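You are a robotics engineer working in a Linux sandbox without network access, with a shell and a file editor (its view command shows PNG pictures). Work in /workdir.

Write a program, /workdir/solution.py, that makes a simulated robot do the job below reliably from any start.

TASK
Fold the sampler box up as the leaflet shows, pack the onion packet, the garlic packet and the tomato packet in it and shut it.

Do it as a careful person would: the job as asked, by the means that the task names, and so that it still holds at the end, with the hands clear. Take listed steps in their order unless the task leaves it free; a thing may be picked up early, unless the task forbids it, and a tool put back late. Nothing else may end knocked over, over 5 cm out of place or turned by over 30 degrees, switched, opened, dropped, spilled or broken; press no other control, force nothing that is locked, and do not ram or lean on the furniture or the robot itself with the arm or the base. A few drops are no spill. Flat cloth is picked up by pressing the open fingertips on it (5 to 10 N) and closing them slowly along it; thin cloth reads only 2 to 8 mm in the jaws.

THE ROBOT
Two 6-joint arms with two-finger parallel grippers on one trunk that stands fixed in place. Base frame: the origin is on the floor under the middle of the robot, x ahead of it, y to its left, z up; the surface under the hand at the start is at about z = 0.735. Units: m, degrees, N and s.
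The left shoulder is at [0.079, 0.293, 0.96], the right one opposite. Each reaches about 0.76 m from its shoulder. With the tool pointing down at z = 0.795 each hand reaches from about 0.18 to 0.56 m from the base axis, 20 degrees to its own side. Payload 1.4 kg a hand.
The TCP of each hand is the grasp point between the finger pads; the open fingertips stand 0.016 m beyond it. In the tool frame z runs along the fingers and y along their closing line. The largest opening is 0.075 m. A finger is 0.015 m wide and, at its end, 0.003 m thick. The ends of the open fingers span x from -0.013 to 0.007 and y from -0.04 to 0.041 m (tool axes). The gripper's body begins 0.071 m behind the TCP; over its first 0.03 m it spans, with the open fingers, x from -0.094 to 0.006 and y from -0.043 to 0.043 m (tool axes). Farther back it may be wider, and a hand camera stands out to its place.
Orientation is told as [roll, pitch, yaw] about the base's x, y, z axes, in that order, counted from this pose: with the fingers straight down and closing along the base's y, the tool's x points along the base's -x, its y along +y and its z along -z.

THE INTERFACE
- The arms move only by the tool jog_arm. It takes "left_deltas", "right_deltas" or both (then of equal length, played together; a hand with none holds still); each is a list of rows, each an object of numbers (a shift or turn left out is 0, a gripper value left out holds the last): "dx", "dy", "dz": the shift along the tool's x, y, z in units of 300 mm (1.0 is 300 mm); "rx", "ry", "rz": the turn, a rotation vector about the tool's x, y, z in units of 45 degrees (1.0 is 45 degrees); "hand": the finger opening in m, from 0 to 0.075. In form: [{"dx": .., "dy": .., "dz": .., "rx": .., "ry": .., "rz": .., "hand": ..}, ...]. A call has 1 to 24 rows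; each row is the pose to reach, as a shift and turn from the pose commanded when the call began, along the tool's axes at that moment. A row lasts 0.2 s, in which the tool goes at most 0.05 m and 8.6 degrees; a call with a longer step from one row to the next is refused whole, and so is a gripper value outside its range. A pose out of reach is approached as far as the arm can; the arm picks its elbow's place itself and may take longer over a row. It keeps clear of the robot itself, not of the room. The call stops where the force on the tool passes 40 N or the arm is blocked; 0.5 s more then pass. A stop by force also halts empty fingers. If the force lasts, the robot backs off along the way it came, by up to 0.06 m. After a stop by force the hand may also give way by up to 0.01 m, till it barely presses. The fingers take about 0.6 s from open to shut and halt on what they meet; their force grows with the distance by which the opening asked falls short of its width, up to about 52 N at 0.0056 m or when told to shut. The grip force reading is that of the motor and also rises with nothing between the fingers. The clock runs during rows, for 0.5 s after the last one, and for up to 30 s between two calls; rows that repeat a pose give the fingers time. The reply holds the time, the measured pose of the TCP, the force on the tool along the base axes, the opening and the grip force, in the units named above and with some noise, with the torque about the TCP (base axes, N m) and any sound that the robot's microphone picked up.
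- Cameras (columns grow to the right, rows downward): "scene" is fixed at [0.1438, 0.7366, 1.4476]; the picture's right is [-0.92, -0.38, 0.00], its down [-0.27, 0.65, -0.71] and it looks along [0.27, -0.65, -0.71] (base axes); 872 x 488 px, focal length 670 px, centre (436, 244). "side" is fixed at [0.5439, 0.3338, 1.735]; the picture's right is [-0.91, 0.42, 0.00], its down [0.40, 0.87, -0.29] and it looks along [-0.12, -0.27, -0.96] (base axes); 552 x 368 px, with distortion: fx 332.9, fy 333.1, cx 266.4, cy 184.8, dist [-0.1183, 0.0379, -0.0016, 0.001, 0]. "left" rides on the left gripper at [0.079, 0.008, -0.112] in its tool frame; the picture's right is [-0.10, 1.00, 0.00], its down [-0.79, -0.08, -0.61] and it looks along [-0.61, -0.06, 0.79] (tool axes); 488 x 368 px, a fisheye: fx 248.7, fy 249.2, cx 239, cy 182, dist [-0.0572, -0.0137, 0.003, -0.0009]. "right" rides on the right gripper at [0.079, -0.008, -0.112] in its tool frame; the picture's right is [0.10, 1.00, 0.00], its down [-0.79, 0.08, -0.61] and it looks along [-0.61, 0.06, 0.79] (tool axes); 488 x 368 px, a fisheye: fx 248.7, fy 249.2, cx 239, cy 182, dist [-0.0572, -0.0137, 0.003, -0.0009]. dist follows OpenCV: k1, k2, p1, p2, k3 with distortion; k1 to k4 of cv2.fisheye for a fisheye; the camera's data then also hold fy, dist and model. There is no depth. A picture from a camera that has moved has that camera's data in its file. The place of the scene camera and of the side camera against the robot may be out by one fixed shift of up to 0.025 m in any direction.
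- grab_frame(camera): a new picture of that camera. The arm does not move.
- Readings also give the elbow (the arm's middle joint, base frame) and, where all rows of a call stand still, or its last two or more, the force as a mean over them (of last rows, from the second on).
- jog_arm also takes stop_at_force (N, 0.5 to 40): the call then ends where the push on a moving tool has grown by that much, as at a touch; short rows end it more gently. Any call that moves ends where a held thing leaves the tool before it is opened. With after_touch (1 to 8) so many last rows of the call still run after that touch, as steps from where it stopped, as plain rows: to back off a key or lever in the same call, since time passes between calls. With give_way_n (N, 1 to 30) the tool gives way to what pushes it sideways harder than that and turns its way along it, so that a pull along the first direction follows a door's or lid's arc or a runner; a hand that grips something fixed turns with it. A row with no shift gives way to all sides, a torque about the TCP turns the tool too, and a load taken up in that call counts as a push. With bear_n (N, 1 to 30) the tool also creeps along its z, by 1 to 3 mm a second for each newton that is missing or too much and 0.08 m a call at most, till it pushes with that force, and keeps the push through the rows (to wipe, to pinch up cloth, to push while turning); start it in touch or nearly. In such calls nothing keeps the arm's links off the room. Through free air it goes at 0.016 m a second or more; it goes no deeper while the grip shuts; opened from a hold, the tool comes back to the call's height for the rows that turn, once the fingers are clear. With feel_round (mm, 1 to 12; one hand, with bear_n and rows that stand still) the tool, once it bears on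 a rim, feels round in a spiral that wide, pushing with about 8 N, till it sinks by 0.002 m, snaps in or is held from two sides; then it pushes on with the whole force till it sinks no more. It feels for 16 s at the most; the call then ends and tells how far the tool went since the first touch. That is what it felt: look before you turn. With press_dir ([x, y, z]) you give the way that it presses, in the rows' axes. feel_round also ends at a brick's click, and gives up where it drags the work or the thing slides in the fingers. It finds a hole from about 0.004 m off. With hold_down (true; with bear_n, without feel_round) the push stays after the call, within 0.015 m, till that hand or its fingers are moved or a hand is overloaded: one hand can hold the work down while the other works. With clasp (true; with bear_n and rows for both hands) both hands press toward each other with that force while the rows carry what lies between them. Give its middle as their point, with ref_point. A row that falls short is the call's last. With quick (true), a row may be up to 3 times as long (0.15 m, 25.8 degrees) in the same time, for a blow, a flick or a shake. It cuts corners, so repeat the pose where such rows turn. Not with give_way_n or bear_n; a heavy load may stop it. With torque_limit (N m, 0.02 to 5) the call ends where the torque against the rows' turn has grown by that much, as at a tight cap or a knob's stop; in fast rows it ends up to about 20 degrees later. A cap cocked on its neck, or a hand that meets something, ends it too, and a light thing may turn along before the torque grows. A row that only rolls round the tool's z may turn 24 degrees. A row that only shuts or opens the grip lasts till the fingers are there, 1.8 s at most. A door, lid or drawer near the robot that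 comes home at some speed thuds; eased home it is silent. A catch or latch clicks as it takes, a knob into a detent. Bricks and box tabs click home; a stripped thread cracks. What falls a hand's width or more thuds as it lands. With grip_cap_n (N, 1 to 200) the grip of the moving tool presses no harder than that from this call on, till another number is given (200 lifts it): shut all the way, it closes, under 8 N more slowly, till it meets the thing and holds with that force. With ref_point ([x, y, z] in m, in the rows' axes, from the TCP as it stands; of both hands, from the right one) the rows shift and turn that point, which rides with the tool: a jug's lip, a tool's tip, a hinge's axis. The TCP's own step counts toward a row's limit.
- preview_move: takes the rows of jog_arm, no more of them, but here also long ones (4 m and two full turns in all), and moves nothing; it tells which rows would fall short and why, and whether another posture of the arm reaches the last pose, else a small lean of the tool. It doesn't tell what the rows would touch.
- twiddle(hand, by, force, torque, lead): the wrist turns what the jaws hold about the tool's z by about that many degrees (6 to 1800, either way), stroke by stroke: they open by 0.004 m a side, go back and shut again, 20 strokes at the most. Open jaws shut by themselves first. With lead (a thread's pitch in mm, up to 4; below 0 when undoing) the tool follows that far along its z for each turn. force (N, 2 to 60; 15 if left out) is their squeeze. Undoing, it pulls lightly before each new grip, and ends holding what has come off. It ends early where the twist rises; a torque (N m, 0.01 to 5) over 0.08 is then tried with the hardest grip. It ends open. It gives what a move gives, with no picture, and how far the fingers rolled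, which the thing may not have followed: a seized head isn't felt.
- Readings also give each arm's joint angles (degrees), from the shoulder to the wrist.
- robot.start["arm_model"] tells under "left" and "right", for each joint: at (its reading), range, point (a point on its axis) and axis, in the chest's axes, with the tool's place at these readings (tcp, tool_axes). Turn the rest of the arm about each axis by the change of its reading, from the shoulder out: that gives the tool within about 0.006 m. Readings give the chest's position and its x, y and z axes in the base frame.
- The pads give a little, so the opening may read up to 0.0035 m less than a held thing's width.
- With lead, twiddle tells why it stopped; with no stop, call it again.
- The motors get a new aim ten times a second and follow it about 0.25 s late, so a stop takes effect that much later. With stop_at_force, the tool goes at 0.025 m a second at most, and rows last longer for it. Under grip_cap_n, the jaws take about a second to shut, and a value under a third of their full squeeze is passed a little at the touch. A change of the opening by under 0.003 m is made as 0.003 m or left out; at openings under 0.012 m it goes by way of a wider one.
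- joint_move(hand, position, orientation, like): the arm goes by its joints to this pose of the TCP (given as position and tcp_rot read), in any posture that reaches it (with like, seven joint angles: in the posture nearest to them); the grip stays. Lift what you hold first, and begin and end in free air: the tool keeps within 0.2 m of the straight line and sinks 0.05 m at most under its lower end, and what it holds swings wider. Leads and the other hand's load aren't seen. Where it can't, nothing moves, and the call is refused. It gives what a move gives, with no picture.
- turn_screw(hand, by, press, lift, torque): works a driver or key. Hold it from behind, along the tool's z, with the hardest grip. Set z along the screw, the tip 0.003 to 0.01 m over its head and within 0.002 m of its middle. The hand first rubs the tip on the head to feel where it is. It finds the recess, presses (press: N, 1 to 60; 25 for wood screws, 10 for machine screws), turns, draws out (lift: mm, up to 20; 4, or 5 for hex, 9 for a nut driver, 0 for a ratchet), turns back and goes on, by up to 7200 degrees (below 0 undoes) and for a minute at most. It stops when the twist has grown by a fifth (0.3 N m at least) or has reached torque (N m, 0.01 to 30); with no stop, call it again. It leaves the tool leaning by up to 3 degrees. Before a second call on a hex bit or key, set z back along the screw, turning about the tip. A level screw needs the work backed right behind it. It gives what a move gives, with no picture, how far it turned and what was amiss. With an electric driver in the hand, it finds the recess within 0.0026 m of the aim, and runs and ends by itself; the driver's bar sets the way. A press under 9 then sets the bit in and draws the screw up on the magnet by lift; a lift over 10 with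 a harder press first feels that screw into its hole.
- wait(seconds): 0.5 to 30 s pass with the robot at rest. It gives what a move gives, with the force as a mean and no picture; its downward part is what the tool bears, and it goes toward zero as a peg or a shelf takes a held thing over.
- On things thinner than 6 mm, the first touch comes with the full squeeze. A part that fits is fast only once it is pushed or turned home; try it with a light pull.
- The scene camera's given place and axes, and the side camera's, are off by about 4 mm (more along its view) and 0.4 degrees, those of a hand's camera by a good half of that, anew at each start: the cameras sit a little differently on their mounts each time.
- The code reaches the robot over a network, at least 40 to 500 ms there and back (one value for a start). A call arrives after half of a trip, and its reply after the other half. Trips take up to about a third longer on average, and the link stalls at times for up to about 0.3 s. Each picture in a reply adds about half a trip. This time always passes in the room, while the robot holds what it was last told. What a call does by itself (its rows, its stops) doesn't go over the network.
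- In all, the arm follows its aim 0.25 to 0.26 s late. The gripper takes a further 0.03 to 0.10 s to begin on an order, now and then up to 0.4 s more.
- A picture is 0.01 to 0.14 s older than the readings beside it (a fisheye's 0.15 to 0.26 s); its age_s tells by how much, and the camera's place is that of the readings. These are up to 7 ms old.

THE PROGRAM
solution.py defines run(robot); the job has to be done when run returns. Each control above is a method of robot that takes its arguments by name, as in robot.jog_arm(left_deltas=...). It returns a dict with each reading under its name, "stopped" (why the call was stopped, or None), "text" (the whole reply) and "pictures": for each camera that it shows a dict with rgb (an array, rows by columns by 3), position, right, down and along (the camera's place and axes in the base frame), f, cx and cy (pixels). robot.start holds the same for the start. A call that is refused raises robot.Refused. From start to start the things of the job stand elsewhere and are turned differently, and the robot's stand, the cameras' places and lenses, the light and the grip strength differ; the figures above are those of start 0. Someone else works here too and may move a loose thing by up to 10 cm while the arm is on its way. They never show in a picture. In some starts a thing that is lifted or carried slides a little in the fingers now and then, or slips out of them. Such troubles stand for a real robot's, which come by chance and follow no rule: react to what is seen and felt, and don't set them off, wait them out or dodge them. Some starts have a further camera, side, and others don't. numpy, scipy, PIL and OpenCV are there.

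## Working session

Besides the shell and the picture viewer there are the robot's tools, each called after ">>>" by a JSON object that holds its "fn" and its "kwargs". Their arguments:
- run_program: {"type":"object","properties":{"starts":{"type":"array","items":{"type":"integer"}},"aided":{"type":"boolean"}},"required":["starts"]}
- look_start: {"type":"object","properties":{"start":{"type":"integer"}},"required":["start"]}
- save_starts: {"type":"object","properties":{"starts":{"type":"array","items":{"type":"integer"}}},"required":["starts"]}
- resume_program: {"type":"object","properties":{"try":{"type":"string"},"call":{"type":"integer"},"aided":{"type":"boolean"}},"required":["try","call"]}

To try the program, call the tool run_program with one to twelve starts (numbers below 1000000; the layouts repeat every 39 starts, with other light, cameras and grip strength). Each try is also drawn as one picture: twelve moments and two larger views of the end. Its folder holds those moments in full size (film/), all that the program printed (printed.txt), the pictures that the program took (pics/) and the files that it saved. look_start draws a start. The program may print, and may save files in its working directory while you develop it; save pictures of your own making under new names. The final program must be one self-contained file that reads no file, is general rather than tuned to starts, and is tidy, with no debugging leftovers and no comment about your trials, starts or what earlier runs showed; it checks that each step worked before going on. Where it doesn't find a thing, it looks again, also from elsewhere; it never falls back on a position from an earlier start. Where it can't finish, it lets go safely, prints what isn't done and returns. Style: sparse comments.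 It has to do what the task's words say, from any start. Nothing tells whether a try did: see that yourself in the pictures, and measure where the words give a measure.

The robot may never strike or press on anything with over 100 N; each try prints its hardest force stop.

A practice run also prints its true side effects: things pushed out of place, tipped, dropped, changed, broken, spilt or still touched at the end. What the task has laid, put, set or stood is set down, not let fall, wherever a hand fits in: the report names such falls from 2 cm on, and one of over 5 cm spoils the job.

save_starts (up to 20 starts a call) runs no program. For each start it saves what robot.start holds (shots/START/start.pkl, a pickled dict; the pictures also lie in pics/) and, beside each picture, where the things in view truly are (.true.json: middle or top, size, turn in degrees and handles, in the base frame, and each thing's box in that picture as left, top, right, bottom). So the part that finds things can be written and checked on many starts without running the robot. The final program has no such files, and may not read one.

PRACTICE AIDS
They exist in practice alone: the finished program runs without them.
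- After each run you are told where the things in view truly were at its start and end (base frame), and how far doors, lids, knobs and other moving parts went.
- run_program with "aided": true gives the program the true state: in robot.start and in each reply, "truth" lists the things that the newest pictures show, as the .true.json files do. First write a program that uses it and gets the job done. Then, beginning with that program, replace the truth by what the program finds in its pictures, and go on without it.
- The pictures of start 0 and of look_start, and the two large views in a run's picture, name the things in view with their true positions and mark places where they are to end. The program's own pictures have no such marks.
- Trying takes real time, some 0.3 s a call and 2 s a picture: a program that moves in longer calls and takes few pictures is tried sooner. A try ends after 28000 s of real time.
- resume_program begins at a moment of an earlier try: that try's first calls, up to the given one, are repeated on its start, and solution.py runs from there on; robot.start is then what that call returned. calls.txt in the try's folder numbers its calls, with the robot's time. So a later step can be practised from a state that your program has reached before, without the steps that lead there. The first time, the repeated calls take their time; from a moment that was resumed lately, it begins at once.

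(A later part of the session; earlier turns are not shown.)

```bash
cd /workdir/dev; cat d_moves.py
```

```text
# ---------------------------------------------------------------- strokes
# A stroke is a list of Legs. It is laid out for a box at the origin, and begins and ends in free air.

class Leg(list):
    """Ways that are run in one go. `rest`: seconds to stay after them; `finds`: the range in which the opening must
    then lie; `unless`: the range of openings at which they are left out; `firm`: press harder, by up to that many
    newtons, until the hand is down."""

    def __init__(self, ways, rest=0, finds=None, unless=None, firm=0, **options):
        super().__init__(ways)
        self.rest, self.finds, self.unless, self.firm, self.options = rest, finds, unless, firm, options


def leaning(frame, yaw, out=0, side=0):
    """Tool axes for fingers that point down a frame's z, with the hand leaning toward its y and its x."""
    turn = np.radians(yaw)
    return frame[:3, :3] @ axes([-np.tan(np.radians(side)), -np.tan(np.radians(out)), -1], [np.cos(turn), np.sin(turn), 0])


def tipped(R, point, local=TIP):
    return pose(R, point - R @ local)


def standing(R, point, jaw=0.0):
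    """Tool pose with the fingertips over a point and the lowest of them at its height."""
    T = tipped(R, point)
    return shifted(T, EZ * (point[2] - carry(T, skin(jaw))[..., 2].min(-1))[..., None])


def touching(R, point, direction, jaw=0.0, finger=0):
    """Tool pose at which a fingertip, or both, coming along a direction meet a point."""
    tips = skin(jaw, finger)[skin(jaw, finger)[:, 2] > 0.01] @ R.T
    weights = np.exp((tips @ direction - (tips @ direction).max()) / 0.0005)
    return pose(R, point - weights @ tips / weights.sum())


def fingertip(jaw, finger):
    return TIP + EY * finger * jaw / 2


class Nip:
    """One fingertip stands on the card behind a crease while the other finger draws the panel up toward it."""

    def __init__(self, box, name, R, spot, stand):
        self.box, self.name, self.R, self.stand = box, name, R, stand
        self.C = box.crease(name)
        self.finger, self.foot = -int(np.sign(R[:, 1] @ self.C[:3, 1])), carry(self.C, [spot, -stand, HALF])

    def way(self, jaw, lean, angle, down, inward=0, lift=0, **more):
        jaw = round(min(jaw, 0.075), 4)
        tip = fingertip(jaw, self.finger)
        T = tipped(rot(self.C[:3, 0], lean) @ self.R, self.foot, tip)
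        T[2, 3] += self.foot[2] - carry(T, skin(jaw, self.finger))[:, 2].min()
        force = -down * EZ - inward * self.C[:3, 1]
        return Way(T, jaw, force, self.box.bent({self.name: angle}), tip, torque=self.C[:3, 0] * lift * jaw, **more)

    def stroke(self, lean, lift, legs):
        angle, last, tip = self.box.angles[self.name], legs[-1][-1], fingertip(0.075, self.finger)
        touch = self.way(0.075, lean, angle, 3, 0, 0.4 * lift, speed=0.015)
        opened = Way(tipped(last.T[:3, :3], carry(last.T, last.at), tip), 0.075, -6 * EZ, last.box, tip)
        return [Leg([touch.free(0.014 * EZ)], speed=0.1), Leg([touch, self.way(0.075, lean, angle, 14, 0, 1.5 * lift)], speed=0.08), *legs,
                Leg([opened, touch.but(torque=0, speed=None), touch.free(0.014 * EZ)], speed=0.1, turn=50, squeeze=200)]


def break_crease(box, name, R, spot):
    """A lying panel is caught by its edge, and rises as the hand leans over."""
    depth, long = PANELS[name].depth, name in ('lid flap', 'inner wall')
    nip, ways = Nip(box, name, R, spot, 0.066 - depth), []
    catch = [nip.way(0.066, -2.6, 0, 14, 2, -5, order=0.057), nip.way(0.066, -2.6, 0, 22, 5, -4, order=0.054)]
    for angle, share in ((5, 0.6), (15, 1), (25, 0.8), (35, 0.3), (43, 0.1)):
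        x, z = nip.stand + depth * np.cos(np.radians(angle)), depth * np.sin(np.radians(angle)) - 2 * HALF
        ways.append(nip.way(np.hypot(x, z), np.degrees(np.arctan2(z, x)), angle, 21 - angle / 12, 5, share * (7 if long else 4.5), order=0.054))
    return nip.stroke(-2.3, -3.3, [Leg(catch, squeeze=15 if long else 12, closing=0.015), Leg(ways, turn=18)])


def fold_over(box, name, R, spot, top, lean=0.66):
    """The pad gets behind a raised panel, and the closing jaws lay it over unless its edge would jam on the pad."""
    depth, rest, long = PANELS[name].depth, np.radians(box.angles[name]), name in ('lid flap', 'inner wall')
    first = np.interp(box.angles[name], [35, 80], [-0.04, 0.25])
    stand = min(0.05, (0.069 - depth * np.cos(rest - first)) / np.cos(first))
    last = np.arcsin(min(lean, 0.62 * depth / stand))
    nip, grasp, ways = Nip(box, name, R, spot, stand), depth * np.sin(rest - first) - stand * np.sin(first), []
    for lean in np.linspace(first, last, 5):
        across = np.arcsin(min(0.9, (grasp + stand * np.sin(lean)) / depth))
        jaw = stand * np.cos(lean) + depth * np.cos(across)
        ways.append(nip.way(jaw, np.degrees(lean), np.degrees(lean + across), 18, 2.5, 1, order=jaw - 0.006))
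    legs = [Leg(ways, speed=0.05, turn=20, squeeze=11 if long else 8, closing=0.03)]
    if across > 0.93:
        angle = np.radians(top)
        jaw = (HALF + stand * np.sin(angle) + 0.0035 * np.cos(angle)) / np.sin(angle - last) - 0.001
        final = nip.way(jaw, np.degrees(last), top, 17, 2.5) if stand > 0.8 * depth else ways[-1].but(order=jaw)
        legs.append(Leg([final], rest=3, squeeze=16 if long else 12, closing=0.03))
    return nip.stroke(np.degrees(first), -1.0 * (first < 0), legs)


def nips(stroke, box, name, *more):
    C = box.crease(name)
    return [((side / 40) ** 2 + abs(spot) * 3, stroke(box, name, leaning(C, yaw, 0, side), spot, *more))
            for yaw in (0, 180) for side in (0, -12, 12, -24, 24) for spot in ((0,) if 'wing' in name else (0, -0.025, 0.025))]


def grasp(box, name, point, tilt, flip):
    """Tool pose that has a panel between the pads at a point of the blank, the fingers tilted off the panel's way down."""
    panel = PANELS[name]
    down = -(PANELS[panel.parent] if 'ear' in name else panel).out
    along = rot(EZ, tilt) @ down
    return box.frames[name] @ pose(axes(along, flip * np.cross(EZ, along)), mm(*point, 0))


def leading(ways, jaws, squeeze, back=(), **options):
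    """Take a panel at the first Way, lead it through the others and then through `back`, and let go."""
    def gripping(ways):
        return [way.but(jaw=0.003, order=0) for way in ways]
    first, last = ways[0].free().but(jaw=jaws[0]), [*ways, *back][-1].free().but(jaw=jaws[1])
    return [Leg([first.free(0.04 * EZ)], speed=0.1), Leg([first]), Leg(gripping([first]), 1, (0.001, 0.014), squeeze=squeeze),
            Leg(gripping(ways[1:]), 1 if back else 0, **options), *([Leg(gripping(back))] if back else []),
            Leg([last, last, last.free(0.035 * EZ)], speed=0.1, squeeze=200)]


def twist_ear(box, name, radius, tilts, flip, top):
    side, s, f = PANELS[name].parent, np.sign(PANELS[name].hinge[0]), PANELS[name].out[1]
    ways, states = [], np.linspace((87, box.angles[name], tilts[0]), (87, top, tilts[1]), 9)
    states[0, 0] = max(box.angles[side], 76)
    for lean, angle, tilt in states:
        bent = box.bent({side: lean, name: angle})
        ways.append(Way(grasp(bent, name, (s * 129, f * (65.7 + radius)), s * f * tilt, flip), box=bent))
    ways[0].box = box
    return leading(ways, (0.036, 0.022), 15, [w for w in ways[::-1] if w.box.angles[name] > 0.6 * top - 5])


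def push_ear(box, name, R, top):
    """Closed fingers lead an ear round its crease, and back again until it is at rest."""
    side, s, f = PANELS[name].parent, np.sign(PANELS[name].hinge[0]), PANELS[name].out[1]
    finger = (skin(0) - TIP) @ R.T
    finger = finger[finger[:, 2] < 0.024]
    middle = finger[finger[:, 2] > 0.018].mean(0) * [1, 1, 0]

    def way(angle, off=0.0):
        bent = box.bent({side: np.interp(angle, [0, 60, 120], [max(box.angles[side], 80), 88, 87]), name: angle})
        F = bent.frames[name]
        point, n = carry(F, mm(s * 130, f * 101, -1.5)), unit(-F[:3, 2] * [1, 1, 0])
        point[2] = TABLE + 0.024
        return Way(tipped(R, point - middle + n * (off - ((finger - middle) @ n).min())), box=bent)
    rest = box.angles[name]
    start, end = way(rest, 0.012), way(0.6 * top - 5, 0.008)
    return [Leg([start.free(0.035 * EZ)], speed=0.1), Leg([start]), Leg([way(a) for a in np.linspace(rest, top, 9)], 1, speed=0.05),
            Leg([way(a) for a in np.linspace(top, 0.6 * top - 5, 4)[1:-1]] + [end, end.free(0.035 * EZ)], speed=0.08)]


def lift_front(box, spot, tilt, flip, upright):
    """The raised inner wall is gripped and carried along until the front wall stands."""
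    def way(front, slope, push):
        bent = box.bent({'front wall': front, 'wall top': slope - front, 'inner wall': 0})
        T, F = grasp(bent, 'inner wall', (spot, -155), tilt, flip), bent.frames['front wall']
        return Way(T, force=F[:3, 2] * push, box=bent, at=carry(inv(T) @ F, mm(spot, -116, 0)))
    start = box.angles['front wall']
    ways = [way(front, np.interp(front, [start, start + 20], [max(box.slope('inner wall'), 70), upright]), 5 * (front > start))
            for front in np.linspace(start, 90, 8)]
    return leading(ways, (0.04, 0.035), 25, [way(50, upright - 15, 0)], speed=0.05)


def roll_front(box, spot, side, yaw):
    """One finger pushes the inner wall up, over and down; then the jaws close on both walls."""
    C = box.crease('front wall')
    finger = -int(np.sign(leaning(C, yaw)[:, 1] @ C[:3, 1]))

    def way(front, top, inner, radius, lean, jaw=None, inward=0, down=0, off=0, **more):
        bent = box.bent({'front wall': front, 'wall top': top, 'inner wall': inner})
        point = carry(bent.frames['inner wall'], mm(spot, -123 - radius, -1.5 - off))
        jaw = round(point[1] + 0.0705, 4) if jaw is None else jaw
        R, tip = rot(C[:3, 0], -lean) @ leaning(C, yaw, 0, side), fingertip(jaw, finger)
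        return Way(tipped(R, point, tip), jaw, inward * EY - down * EZ, bent, tip, **more)
    front, top = box.angles['front wall'], box.slope('inner wall') - box.angles['front wall']
    start = way(front, top, 0, 32, 20, 0.05, off=24)
    up = [way(front, top, 0, 32, 20, 0.05), way(62, top + 8, 2, 32, 18, 0.05, 1), way(80, max(top + 12, 50), 5, 32, 14, 0.05, 1.5, 1),
          way(88, 62, 6, 32, 10, 0.05, 1.5, 3), way(89, 75, 9, 32, 7, 0.05, 1.5, 4)]
    over = [way(89, 92, 10, 32, 5, 0.05, 1, 6), way(89, 95, 22, 32, 3, 0.045, 0, 6), way(89, 95, 36, 32, 0, 0.045, -2, 6)]
    down = [way(89, 96, 52, 32, 0, 0.04, -4, 5), way(89, 96, 60, 33, 0, 0.034, -4, 5)]
    shut = [way(90, 90, 90, radius, 0, order=0) for radius in (32, 37, 42)]
    closed, clear = (0.004, 0.012), way(90, 90, 90, 33, 0, 0.03, off=10)
    lower = [leg for w in shut[1:] for leg in (Leg([w.but(force=-13 * EZ), w], unless=closed, squeeze=7), Leg([w], 1, unless=closed, squeeze=200))]
    return [Leg([start.free(0.04 * EZ)], speed=0.1), Leg([start]), Leg(up, speed=0.04), Leg(over, firm=4, speed=0.04),
            Leg(down, firm=4, speed=0.04), Leg([way(90, 96, 60, 33, 0, None, -1, 1, order=0)], 1, speed=0.03, squeeze=14, closing=0.03),
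            Leg(shut[:1], 0.5, speed=0.03, squeeze=28), Leg(shut[:1], 1, squeeze=200), *lower,
            Leg([shut[2].but(force=-26 * EZ)], 1, (0.004, 0.014), squeeze=11), Leg(shut[2:]),
            Leg([clear, clear, clear.free(0.045 * EZ)], speed=0.1, squeeze=200)]


def press(box, R, point, force):
    way = Way(standing(R, point + TABLE * EZ), box=box)
    return [Leg([way.free(0.015 * EZ)], speed=0.1), Leg([way.but(force=-3 * EZ, speed=0.015)]), Leg([way.but(force=-force * EZ)], 0.5),
            Leg([way, way.free(0.02 * EZ)])]


def lift_lid(box, name, top, tilts, flip):
    """The lid is lifted by a wing, and the back wall with it."""
    s, ways = np.sign(PANELS[name].hinge[0]), []
    for angle, tilt in np.linspace((box.angles['back wall'], tilts[0]), (top, tilts[1]), 10):
        bent = box.bent({'back wall': angle})
        ways.append(Way(grasp(bent, name, (s * 120, 193), s * tilt, flip), force=2 * bent.frames['lid'][:3, 2], box=bent))
    return leading(ways, (0.04, 0.035), 15, [w.free() for w in ways[::-1] if w.box.angles['back wall'] > 0.55 * top - 9])


def behind_lid(box, R, spot, back, lid, push=0.0, off=0.0, jaw=0.0, **more):
    """The foremost finger bears on the lid from behind: on its far edge, and farther down its face as it leans over."""
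    bent, finger = box.bent({'back wall': back, 'lid': lid}), -int(np.sign(R[1, 1])) if jaw else 0
    F, P, tip = bent.frames['lid'], skin(jaw, finger) @ R.T, fingertip(jaw, finger)
    if back + lid > 80:
        point = carry(F, mm(spot, np.interp(back + lid, [105, 145], [209, 175]), -1.5) - off * EZ)
        return Way(touching(R, point, F[:3, 2], jaw, finger), jaw, push * F[:3, 2], bent, tip, **more)
    edge = carry(F, mm(spot, 244, -1.5))
    T = tipped(R, edge, tip)
    T[1:3, 3] = edge[1] + off - P[P[:, 2] < P[:, 2].min() + 0.035, 1].min(), max(edge[2] - 0.035, TABLE + 0.01) - P[:, 2].min()
    return Way(T, jaw, -push * EY, bent, tip, **more)


def push_back(box, R, spot):
    """Closed fingers push the lid on until the back wall stands."""
    back, lid = box.angles['back wall'], box.angles['lid']
    start, end = behind_lid(box, R, spot, back, lid, off=0.012), behind_lid(box, R, spot, 42, 5, off=0.012)
    return [Leg([start.free(0.045 * EZ)], speed=0.1), Leg([start]),
            Leg([behind_lid(box, R, spot, b, l, 2) for b, l in np.linspace((back, lid), (90, 16), 7)], 1.5, speed=0.05),
            Leg([behind_lid(box, R, spot, b, 8) for b in (80, 66, 52)] + [end, end.free(0.045 * EZ)])]


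def drag(box, R, point, shifts):
    """The card follows a pressing fingertip by about four fifths of its way."""
    first = Way(standing(R, point + TABLE * EZ), box=box)
    ways = [Way(shifted(first.T, d / 0.8), 0, 4 * unit(shifts[-1]) - 13 * EZ, Box(shifted(box.T, d), box.angles)) for d in shifts[1:]]
    return [Leg([first.free(0.015 * EZ)], speed=0.1), Leg([first.but(force=-3 * EZ, speed=0.015), first.but(force=-13 * EZ)]),
            Leg(ways, speed=0.05), Leg([ways[-1].free(), ways[-1].free(0.02 * EZ)])]


def taking(yaw, tilt, skew=0, side=0):
    """Tool pose on a packet, in axes at the middle of its underside with x across it."""
    return standing(rot(EZ, skew) @ rot(EY, side) @ rot(EX, tilt) @ leaning(np.eye(4), yaw), mm(0, 0, 10 - 0.6 * abs(side)), 0.052)


def lay_packet(box, grip, yaw, slot):
    """The outer packets go down on the floor; the middle one as far as the fingers can follow it between them."""
    def way(x, z):
        return Way(pose(rot(EZ, yaw), mm(x, 8, 3 + z) + TABLE * EZ) @ grip, 0.052, box=box, order=0)
    entry, depth = 0.85 * slot, -2 if abs(slot) > 30 else 5
    loose = way(slot, depth + 2).but(jaw=0.056, order=None)
    return [Leg([way(entry, 58)], speed=0.08), Leg([way(entry, 25)]), Leg([way(slot, 14), way(slot, depth)], speed=0.03),
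            Leg([loose, loose, loose.free(0.048 * EZ)], speed=0.04)]


def shut_lid(box, spot, side, yaw):
    """One hand lays the lid over, its other finger behind the back wall, and in the end presses it down.
    The second hand backs the box at first; then it bears on the flap and leads it in behind the front wall."""
    def way(back, lid, push, aid=None, jaw=0.075, off=0.0):
        R = leaning(np.eye(4), yaw, np.interp(back + lid, [100, 140, 160, 180], [20, 42, 36, 24]), side)
        way = behind_lid(box.bent({'lid flap': 95} if lid > 63 else {}), R, spot, back, lid, push, off, jaw, aid=aid)
        return way.but(force=way.force - 0.85 * aid[2][1] * EY) if aid else way

    def at(y, z):
        return mm(0, y, z) + TABLE * EZ, EY, np.zeros(3)

    def on_flap(lid, flap, push, off=0.0):
        F = box.bent({'back wall': 88, 'lid': lid, 'lid flap': flap}).frames['lid flap']
        return carry(F, mm(0, 266, -1.5 - off)), F[:3, 2], push * F[:3, 2] + min(push / 4, 2) * F[:3, 1]
    back, lid, flap = (box.angles[name] for name in ('back wall', 'lid', 'lid flap'))
    start, inside, away = way(back, lid, 0, off=0.016), on_flap(78, 104, 9), at(-100, 72)
    over = [way(b, l, 1.5) for b, l in np.linspace((back, lid), (88, max(lid, 2)), 4)] + [way(88, l, 2.5) for l in (12, 24, 36, 46) if l > lid]
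    last = way(90, 90, 0, away)

    def holding(*aids):
        return [way(88, 58, 2.5, aid, 0.066) for aid in aids]
    return [Leg([start.free(0.05 * EZ)], speed=0.1), Leg([start]), Leg(over, speed=0.05), Leg([way(88, 58, 3)], firm=3, speed=0.04),
            Leg(holding(at(-104, 50), at(-108, 122), on_flap(49, flap, 0, 6)), speed=0.1),
            Leg(holding(on_flap(51, flap, 0), on_flap(58, flap + 8, 2), on_flap(63, 82, 4.5)), speed=0.03),
            Leg(holding(on_flap(66, 97, 8), on_flap(68, 110, 10)), 0.5, speed=0.02),
            Leg(holding(on_flap(73, 108, 10), inside), 0.5, speed=0.02),
            Leg([way(88, 70, 1, inside, 0.064), way(88, 80, 5, inside, 0.063)], speed=0.03),
            Leg([way(88, 82, 6, at(-68, 58), 0.063), way(88, 86, 6, away)], speed=0.03),
            Leg([way(88, 92, 9, away)], speed=0.03), Leg([way(90, 90, 18, away)], 2),
            Leg([last, last.but(T=shifted(last.T, mm(0, 20, 35)))], speed=0.03)]
```

```bash
cd /workdir/dev; cat e_plan.py; cat c_reach.py
```

```text
# ---------------------------------------------------------------- choosing strokes and places

def other(hand):
    return HANDS[1 - HANDS.index(hand)]


HOLD_AXES = [(0.0, leaning(np.eye(4), yaw)) for yaw in range(0, 360, 45)]
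HOLD_AXES += [((lean / 75) ** 2, rot(EZ, way) @ leaning(np.eye(4), yaw, lean))
              for lean in (18, 35) for way in range(0, 360, 45) for yaw in range(0, 360, 45)]


class Holds:
    """Poses at which the second hand may pin the card down with a force, or else stand in the way of the box."""

    def __init__(self, poses, costs, down):
        self.poses, self.costs, self.down = np.array(poses), np.array(costs), down

    def cleared(self, states):
        flat, hand = [n for n in NAMES if all(abs(b.angles.get(m, 0)) < 4 for b in states for m in lineage(n))], balls(0)
        clear = np.min([off_card(box, carry(self.poses, hand[:, :3]), hand[:, 3], flat + ([] if self.down else STANDING)) for box in states], 0)
        tips = carry(self.poses, TIP)
        keep = (clear > 0.003) & ((np.min([PANELS[n].outside(tips) for n in flat], 0) < -0.008) | (not self.down))
        return Holds(self.poses[keep], (self.costs + np.maximum(1 - clear / 0.02, 0) ** 2 / 3)[keep], self.down)

    def beside(self, hold, way):
        """What the second hand does at a Way of the first: it stays, or touches the Way's (point, direction, force)."""
        if way.aid is None:
            return Way(hold, 0, -self.down * EZ - way.force * [0.4, 0.4, 0])
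        point, direction, force = way.aid
        return Way(touching(hold[:3, :3], point + EX * carry(hold, TIP)[0], direction), 0, force)


def pins(xs, ys, down):
    R = np.array([R for _, R in HOLD_AXES])
    return Holds(np.concatenate([standing(R, mm(x, y, 3) + TABLE * EZ) for x in xs for y in ys]),
                 [cost for cost, _ in HOLD_AXES] * len(xs) * len(ys), down)


def backstops():
    poses, costs = [], []
    for x, yaw, lean, side in itertools.product((-25, 0, 25), range(0, 360, 45), (6, 14), (-24, -12, 0, 12, 24)):
        R = leaning(np.eye(4), yaw, -lean, side)
        P = carry(touching(R, np.zeros(3), EY), skin(0))
        if P[P[:, 2] < 0.056, 1].max() < 0.009 and P[(P[:, 2] > 0.015) & (P[:, 2] < 0.025), 1].max() > -0.0025:
            poses.append(touching(rot(EX, 20) @ R, mm(x, -72.5, 36) + TABLE * EZ, EY))
            costs.append((side / 60) ** 2 + abs(x) / 200)
    return Holds(poses, costs, 0)


class Task:
    """Strokes that would each do one step, and the ways in which the other hand may hold the box meanwhile."""

    def __init__(self, touch, strokes, holds=None, hands=HANDS):
        self.name, self.touch, self.hands, self.strokes, costs, keys = touch[0], touch, hands, [], [], []
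        for cost, legs in strokes:
            ways = [way for leg in legs for way in leg]
            clear = min(hand_off_card(w.box, w.T, w.jaw, touch=touch) for w in ways[1::2])
            if clear > 0.002:
                self.strokes.append(legs)
                costs.append(cost + 0.6 * max(1 - clear / 0.012, 0) ** 2)
                work = [way for leg in legs[2:-1] for way in leg]
                far = max(work, key=lambda w: gap(ways[1].T, w.T)[1] / 300 + gap(ways[1].T, w.T)[0])
                keys.append([ways[0].free(0.045 * EZ), ways[-1].free(0.035 * EZ), ways[1], work[len(work) // 4],
                             work[len(work) // 2], far, max(work, key=lambda w: np.linalg.norm(w.force))])
        self.costs, self.rated, self.pairs = np.array(costs), {}, {}
        self.T, self.wrench = (np.array([[getattr(w, k) for w in ways] for ways in keys]) for k in ('T', 'wrench'))
        if keys:
            aided = [w for w in ways if w.aid]
            self.aided = aided and [max(aided, key=lambda w: w.aid[0][2]), max(aided, key=lambda w: w.aid[2][1])]
            self.jaw, self.holds = keys[0][2].jaw, holds and holds.cleared([w.box for w in keys[0][2:6]])

    def pair_costs(self, i):
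        """What each hold costs beside one stroke, by the distance between the two hands."""
        if i not in self.pairs:
            def spheres(T, jaw):
                return np.concatenate([carry(T, balls(jaw)[:, :3]), np.broadcast_to(balls(jaw)[:, 3:], T.shape[:-2] + (20, 1))], -1)
            between = apart(spheres(self.holds.poses, 0), spheres(self.T[i], self.jaw).reshape(-1, 4))
            self.pairs[i] = np.where(between > 0.02, self.holds.costs + np.maximum(1 - between / 0.06, 0) ** 2, np.inf)
        return self.pairs[i]

    def options(self, crew, place, limit=2.5):
        """For the box at a place: (cost, hand, stroke's number, hold) for the best few strokes, cheapest first."""
        G, found = planar(place), []
        for hand in self.hands if self.strokes else ():
            arm, T = crew.arms[hand], G @ self.T
            near = np.flatnonzero(posture(arm, T)[1].min(1) > 4)
            if not len(near):
                continue
            wrench = (self.wrench[near].reshape(-1, 3) @ G[:3, :3].T).reshape(len(near), -1, 6)
            costs, spheres = exerting(arm, T[near], wrench, self.jaw)
            costs = costs.max(1) + self.costs[near] + crew.table.hindrance(T[near], spheres[:, :, 0], self.jaw)
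            ranks = [k for k in np.argsort(costs)[:6] if costs[k] < limit]
            helper, holds = crew.arms[other(hand)], self.holds
            if not holds:
                parked = limb(helper, crew.parks[helper.name], 0.075)[1]
                found += [(costs[k], hand, near[k], None) for k in ranks if apart(spheres[k], parked).min() > 0.02]
            elif ranks and len(holds.poses):
                H = G @ holds.poses
                spare = np.minimum(posture(helper, H)[1], posture(helper, shifted(H, 0.06 * EZ))[1])
                reach = np.where(spare > 4, np.maximum(1 - spare / 25, 0) ** 2, np.inf)
                for k in ranks:
                    rough = reach + self.pair_costs(near[k])
                    few = np.argsort(rough)[:90:2]
                    few = few[rough[few] + costs[k] < min([limit] + [f[0] + 0.3 for f in found])]
                    if not len(few):
                        continue
                    effort, pinning = exerting(helper, H[few], np.r_[-1.15 * holds.down * EZ, 0, 0, 0], 0)
                    between = apart(pinning, np.swapaxes(spheres[k], 0, 1).reshape(2, -1, 4)).min(1)
                    between = np.minimum(between, apart(limb(helper, shifted(H[few], 0.06 * EZ), 0)[1], spheres[k, :2, 0].reshape(-1, 4)))
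                    for way in self.aided:
                        more, aiding = exerting(helper, G @ [holds.beside(holds.poses[j], way).T for j in few], np.r_[G[:3, :3] @ way.aid[2], 0, 0, 0], 0)
                        effort, between = np.maximum(effort, more), np.minimum(between, apart(aiding[:, 0], spheres[k, :, 0].reshape(-1, 4)))
                    total = costs[k] + effort + holds.costs[few] + np.maximum(1 - between / 0.06, 0) ** 2
                    total += crew.table.hindrance(H[few, None], pinning[:, :1], 0) + np.where(between > 0.02, 0, np.inf)
                    found += [(total[j], hand, near[k], holds.poses[few[j]]) for j in np.argsort(total)[:2] if total[j] < limit]
        return sorted(found, key=lambda f: f[0])

    def cost(self, crew, place):
        key = tuple(np.round(place, 3))
        if key not in self.rated:
            self.rated[key] = min([f[0] for f in self.options(crew, place)], default=9)
        return self.rated[key]


def nip_task(box, name, top):
    box, touch = box.home, [name, PANELS[name].parent]
    if name == 'inner wall':
        box, touch = box.bent({'wall top': 0, name: box.slope(name) - box.angles['front wall']}), touch + ['front wall']
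    if box.angles[name] < 4.5:
        return Task(touch, nips(break_crease, box.bent({name: 0}), name))
    milder = nips(fold_over, box, name, 130, 0.42) if 'side' in name and box.angles[name] < 62 else []
    return Task(touch, nips(fold_over, box, name, top) + [(cost + 0.6, legs) for cost, legs in milder])


def ear_task(box, name, top):
    rest, radius, strokes = box.angles[name], 1000 * PANELS[name].depth - 11, []
    if rest < 30:
        for end, a, b, flip in itertools.product((148, 125, 90) if 'back' in name else (125, 90), (-10, 20), (-10, 12, 30), (1, -1)):
            cost = (a / 70) ** 2 + (b / 80) ** 2 + abs(a - b) / 200 + max(125 - end, 0) / 60
            strokes.append((cost, twist_ear(box.home, name, radius, (a, b), flip, end)))
    else:
        strokes = [((lean / 45) ** 2, push_ear(box.home, name, rot(EZ, way) @ leaning(np.eye(4), yaw, lean), top))
                   for lean, way in [(0, 0)] + [(18, way) for way in range(0, 360, 90)] for yaw in range(0, 360, 45)]
    return Task([name], strokes, pins((-60, 0, 60), (-140, -95, -35, 35, 95, 150, 215), 14))


def lift_task(box):
    strokes = [((tilt / 60) ** 2 + abs(spot) / 300 + (100 - upright) / 80, lift_front(box.home, spot, tilt, flip, upright))
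               for spot, tilt, flip, upright in itertools.product((-40, 0, 40), (-25, 0, 25), (1, -1), (85, 100))]
    return Task(['inner wall', 'wall top'], strokes, pins((-45, 0, 45), (-15, 12), 20))


def roll_task(box):
    strokes = [((side / 40) ** 2 + abs(spot) / 300, roll_front(box.home, spot, side, yaw))
               for spot in (-15, 0, 15) for side in (-15, 0, 15) for yaw in (0, 180)]
    return Task([*FRONT, 'floor'], strokes, pins((-60, -30, 0, 30, 60), (15, 40), 18))


def click_task(box):
    return Task(FRONT, [((lean / 40) ** 2 + (side / 40) ** 2 + abs(x) / 300, press(box.home, leaning(np.eye(4), yaw, lean, side), mm(x, -64.5, 50), 25))
                        for x, yaw, lean, side in itertools.product((-30, 0, 30), (90, 270), (0, 15, -15), (0, 15, -15))])


def back_task(box):
    holds = pins((-55, -20, 20, 55), (-15, 10, 35), 16)
    if box.slope('lid') > 12:
        return Task(['lid', 'lid flap'], [((lean / 50) ** 2 + (side / 40) ** 2 + abs(x) / 300, push_back(box.home, leaning(np.eye(4), yaw, lean, side), x))
                                          for x, yaw, lean, side in itertools.product((-30, 0, 30), (0, 180, 225, 270, 315), (5, 20), (0, 15, -15))], holds)
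    strokes = [((75 - top) / 100 + (top + b - a) / 400, lift_lid(box.home, side + ' lid wing', top, (a, top + b), flip))
               for top, side, a, b, flip in itertools.product((75, 54), SIDES, (-25, -5, 15), (-45, -30, -15), (1, -1)) if top + b > a]
    return Task(['left lid wing', 'right lid wing'], strokes, holds)


def pack_tasks(crew, packet, slot):
    """For each good grip on a packet, the task of laying it in the box. A packet taken askew turns to fit the jaws."""
    grips, tasks = [], []
    for (hand, arm), yaw, tilt in itertools.product(crew.arms.items(), (90, 270), (0, 14, -14, 28, -28, 40, -40, 48, -48)):
        skews = np.array(list(itertools.product((0, 12, -12, 24, -24), (0, 8, -8))))
        takes = np.array([taking(yaw, tilt, *skew) for skew in skews])
        T = np.stack([shifted(packet @ takes, z * EZ) for z in (0, 0.08)], 1)
        costs, spheres = exerting(arm, T, np.zeros(6), 0.075)
        costs = costs.max(1) + (tilt / 50) ** 2 + ((skews / [30, 12]) ** 2).sum(1)
        clear = (spheres[:, 0, 0, 9:19] @ [0, 0, 1, -1]).min(1) > packet[2, 3] + 0.008
        costs[~clear | (hand_off_card(crew.box, T[:, 0], 0.075) < 0) | (crew.table.overhead(spheres[:, 0, 0]) < 0)] = np.inf
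        grips.append((costs.min(), hand, yaw, tilt, takes[costs.argmin()]))
    for cost, hand, yaw, tilt, take in sorted(grips, key=lambda grip: grip[0])[:6]:
        if cost < 4:
            strokes = [(min(cost, 1) / 2, lay_packet(crew.box.home, taking(yaw, tilt), turn, slot)) for turn in (0, 180)]
            tasks.append(Task(['floor', 'left side', 'right side'], strokes, hands=[hand]))
            tasks[-1].take = take
    return tasks


def shut_task(box):
    strokes = [((side / 40) ** 2 + abs(x) / 300, shut_lid(box.home, x, side, yaw))
               for x, yaw, side in itertools.product((-25, 0, 25), (0, 180), (0, 14, -14, 28, -28))]
    return Task(['lid', 'lid flap', 'back wall'], strokes, backstops())


def handles(box):
    return [side for side in SIDES if box.angles[side + ' side'] > 55]


def slide_task(box, route):
    """Lead the box along a row of places by a raised side; until there is one, drag it under a fingertip."""
    G, strokes = inv(planar(box.place)), []
    for side in handles(box):
        name = side + ' side'
        boxes = [Box(G @ Box.lying(*place).T, {**box.angles, name: max(86, box.angles[name])}) for place in route]
        for y, tilt, flip in itertools.product((-25, 0, 25), (-25, 0, 25), (1, -1)):
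            ways = [Way(grasp(b, name, (SIDES[side] * 129, y), tilt, flip), box=b) for b in boxes]
            strokes.append(((tilt / 70) ** 2 + abs(y) / 300, leading(ways, (0.044, 0.04), 25, speed=0.05, turn=20)))
    if strokes:
        return Task(['left side', 'right side'], strokes)
    shifts = (route - route[0])[::2] * [1, 1, 0] @ G[:3, :3].T
    strokes = [(cost + np.hypot(x, y) / 300, drag(box.home, R, mm(x, y, 3), shifts))
               for x, y in ((0, 0), (-60, 0), (60, 0), (0, -95), (0, 95), (0, 170)) for cost, R in HOLD_AXES[:72:3]]
    return Task(['floor', 'front wall', 'back wall', 'lid'], strokes)


PLACES = np.mgrid[0.31:0.54:0.035, -0.1:0.37:0.045, -180:180:18].reshape(3, -1).T
SHIFTS = np.mgrid[-0.12:0.13:0.03, -0.15:0.16:0.03, 0:1].reshape(3, -1).T


def shift_to(place, targets):
    step = targets - place
    step[..., 2] = wrap(step[..., 2])
    return step


def route_to(table, box, target):
    """Places along which the box gets to a target without meeting anything, or None."""
    share = np.linspace(0, 1, 9)[:, None]
    least = min(0.018, table.clearance(box, box.place)) - 0.003
    for bow in ((0, 0), (0, 0.04), (-0.03, 0.04), (0.03, 0.04), (0, 0.09), (-0.04, 0.09), (0.04, 0.09), (0, 0.14)):
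        route = box.place + share * shift_to(box.place, target) + np.sin(np.pi * share) * [*bow, 0]
        if table.clearance(box, route).min() >= least:
            return route


def stations(crew, tasks):
    """Places for the box at which at least one of the tasks goes well, the best for all of them first."""
    places = PLACES if handles(crew.box) else crew.box.place + SHIFTS
    places = places[crew.table.clearance(crew.box, places) > 0.022]
    step = shift_to(crew.box.place, places)
    effort, found = np.hypot(step[:, 0], step[:, 1]) + (step[:, 2] / 130) ** 2, []
    for i in np.argsort(effort):
        if found and effort[i] > min(found)[0] - 0.45 * len(tasks):
            break
        costs = np.array([task.cost(crew, places[i]) for task in tasks])
        if costs.min() < 1.8:
            found.append((effort[i] + np.minimum(costs, 1.4).sum() + max(costs.min() - 0.7, 0) * 2, i))
    return [places[i] for _, i in sorted(found)]


# ---------------------------------------------------------------- reach and clearance

WRIST = mm(-43.7, 0, -166.5)
BODY = np.array([(-18, 22, -88, 28), (-18, -22, -88, 28), (-70, 22, -88, 30), (-70, -22, -88, 30), (-44, 0, -118, 36),
                 (-44, 0, -160, 38), (8, 0, -128, 16), (34, 0, -126, 15), (58, 0, -124, 15), (85, 0, -122, 23)]) / 1000
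ARM_RADII = np.array([45, 45, 50, 42, 42, 42, 47, 45, 44]) / 1000
STAND_FRONT, STAND_TOP = 0.162, 0.9


@lru_cache(maxsize=256)
def skin(jaw, finger=0):
    """Points on one finger (1 or -1, by its side in y) or on both, in tool axes."""
    z = np.r_[16:-14:-2.0, -14:-67:-4.0]
    back, thick = np.interp(z, [-60, -42, 16], [-94, -55, -6]), np.interp(z, [-65, -15, 16], [25, 8, 3])
    return np.vstack([np.c_[7 + (back - 7) * u, s * (500 * jaw + thick * v), z]
                      for s in ([finger] if finger else [-1, 1]) for u, v in ((0, 0), (0, 1), (0.5, 1), (1, 1), (1, 0))]) / 1000


def balls(jaw):
    """The hand as spheres: centres in tool axes, and radii."""
    finger = np.array([(0, 2, 8, 9), (-8, 3, -9, 16), (-19, 7, -33, 24), (-16, 12, -58, 24), (-58, 12, -56, 27)]) / 1000
    return np.vstack([BODY, finger + [0, jaw / 2, 0, 0], finger * [1, -1, 1, 1] - [0, jaw / 2, 0, 0]])


def posture(arm, T):
    """Closed-form joint angles for tool poses T[..., 4, 4], the degrees to spare, and sphere centres along the arm."""
    side = 1 if arm.name == 'right' else -1
    X, Z, W = T[..., :3, 0], T[..., :3, 2], T[..., :3, 3] + T[..., :3, :3] @ WRIST
    foot = np.array([*arm.points[0, :2], arm.points[1, 2]])
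    azimuth = np.arctan2(W[..., 1] - foot[1], W[..., 0] - foot[0])
    u = np.stack([np.cos(azimuth), np.sin(azimuth), 0 * azimuth], -1)

    def towards(angle):
        return u * np.sin(angle)[..., None] + EZ * np.cos(angle)[..., None]
    pitch = np.arctan2((Z * u).sum(-1), Z[..., 2]) % (2 * np.pi)
    swing = np.arccos(np.clip(side * (Z * np.cross(EZ, u)).sum(-1), -1, 1))
    n = towards(pitch - np.pi / 2)
    roll = side * np.arctan2(-(np.cross(n, X) * Z).sum(-1), -(n * X).sum(-1))
    S, K = foot + 0.02 * u, W - 0.0739 * towards(pitch)
    r, h = ((K - S) * u).sum(-1), (K - S)[..., 2]
    a, b = 0.264, 0.2522
    cos = (r * r + h * h - a * a - b * b) / (2 * a * b)
    bend = np.arccos(np.clip(cos, -1, 1))
    lift = np.arctan2(r, h) - np.arctan2(b * np.sin(bend), a + b * np.cos(bend))
    elbow = bend + np.radians(13.76)
    q = np.stack([side * azimuth, lift, elbow, pitch - lift - elbow, swing, roll], -1)
    spare = np.degrees(np.minimum(q - arm.limits[:, 0], arm.limits[:, 1] - q).min(-1))
    spare = np.minimum(spare, np.degrees(bend) - 22 - 100 * np.maximum(cos - 1, 0))
    spare = np.minimum(spare, 68 - np.abs(np.degrees(swing) - 90))
    E = S + a * towards(lift)
    chain = [S + (E - S) * k / 3 for k in (1, 2, 3)] + [E + (K - E) * k / 4 for k in (1, 2, 3, 4)] + [W, W + 0.05 * n]
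    return q, spare, np.stack(chain, -2)


def limb(arm, T, jaw):
    """Degrees to spare, and spheres (x, y, z, radius) that cover the arm and its hand, for poses T[..., 4, 4]."""
    _, spare, chain = posture(arm, T)
    hand = balls(jaw)
    centres = np.concatenate([chain, carry(T, hand[:, :3])], -2)
    radii = np.broadcast_to(np.r_[ARM_RADII, hand[:, 3]], centres.shape[:-1])
    stand = (np.maximum(centres[..., 0] - STAND_FRONT, centres[..., 2] - STAND_TOP) - radii)[..., 6:].min(-1)
    return np.minimum(spare, 4 + 800 * stand), np.concatenate([centres, radii[..., None]], -1)


def exerting(arm, T, wrench, jaw):
    """What it costs an arm to exert wrenches at poses T[..., 4, 4], and its spheres as they stand and as commanded."""
    q, (spare, spheres) = posture(arm, T)[0], limb(arm, T, jaw)
    yielding, share = arm.bearable(q, wrench)
    left, asked = limb(arm, arm.fk(q + yielding), jaw)
    cramped = np.maximum(0.3 - np.linalg.norm(T[..., :2, 3] - arm.points[0, :2], axis=-1), 0) * np.linalg.norm(wrench, axis=-1) / 2
    cost = np.maximum(1 - spare / 25, 0) ** 2 + 2 * (1 - share) + cramped ** 2
    return np.where((spare > 4) & (left > 3), cost, np.inf), np.stack([spheres, asked], -3)


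def apart(A, B):
    """Least distance between two sets of spheres."""
    a, b = A[..., :3], B[..., :3]
    square = (a * a).sum(-1)[..., :, None] + (b * b).sum(-1)[..., None, :] - 2 * a @ np.swapaxes(b, -1, -2)
    return (np.sqrt(np.maximum(square, 0)) - A[..., :, None, 3] - B[..., None, :, 3]).min((-1, -2))


def off_card(box, P, radii=0, skip=()):
    """Least distance of points P[..., n, 3] from the box's panels."""
    best = np.full(P.shape[:-2], 1.0)
    for name in NAMES:
        if name not in skip:
            F = box.frames[name]
            local = (P - F[:3, 3]) @ F[:3, :3]
            d = np.hypot(np.maximum(PANELS[name].outside(local), 0), local[..., 2]) - HALF - radii
            best = np.minimum(best, d.min(-1))
    return best


def hand_off_card(box, T, jaw, skip=(), touch=()):
    """Clearance of a hand from the card. The fingers may meet the panels in `touch`, nothing counts against `skip`."""
    fingers = off_card(box, carry(T, skin(jaw)), 0.001, (*skip, *touch))
    return np.minimum(fingers, off_card(box, carry(T, BODY[:, :3]), BODY[:, 3], skip))
```

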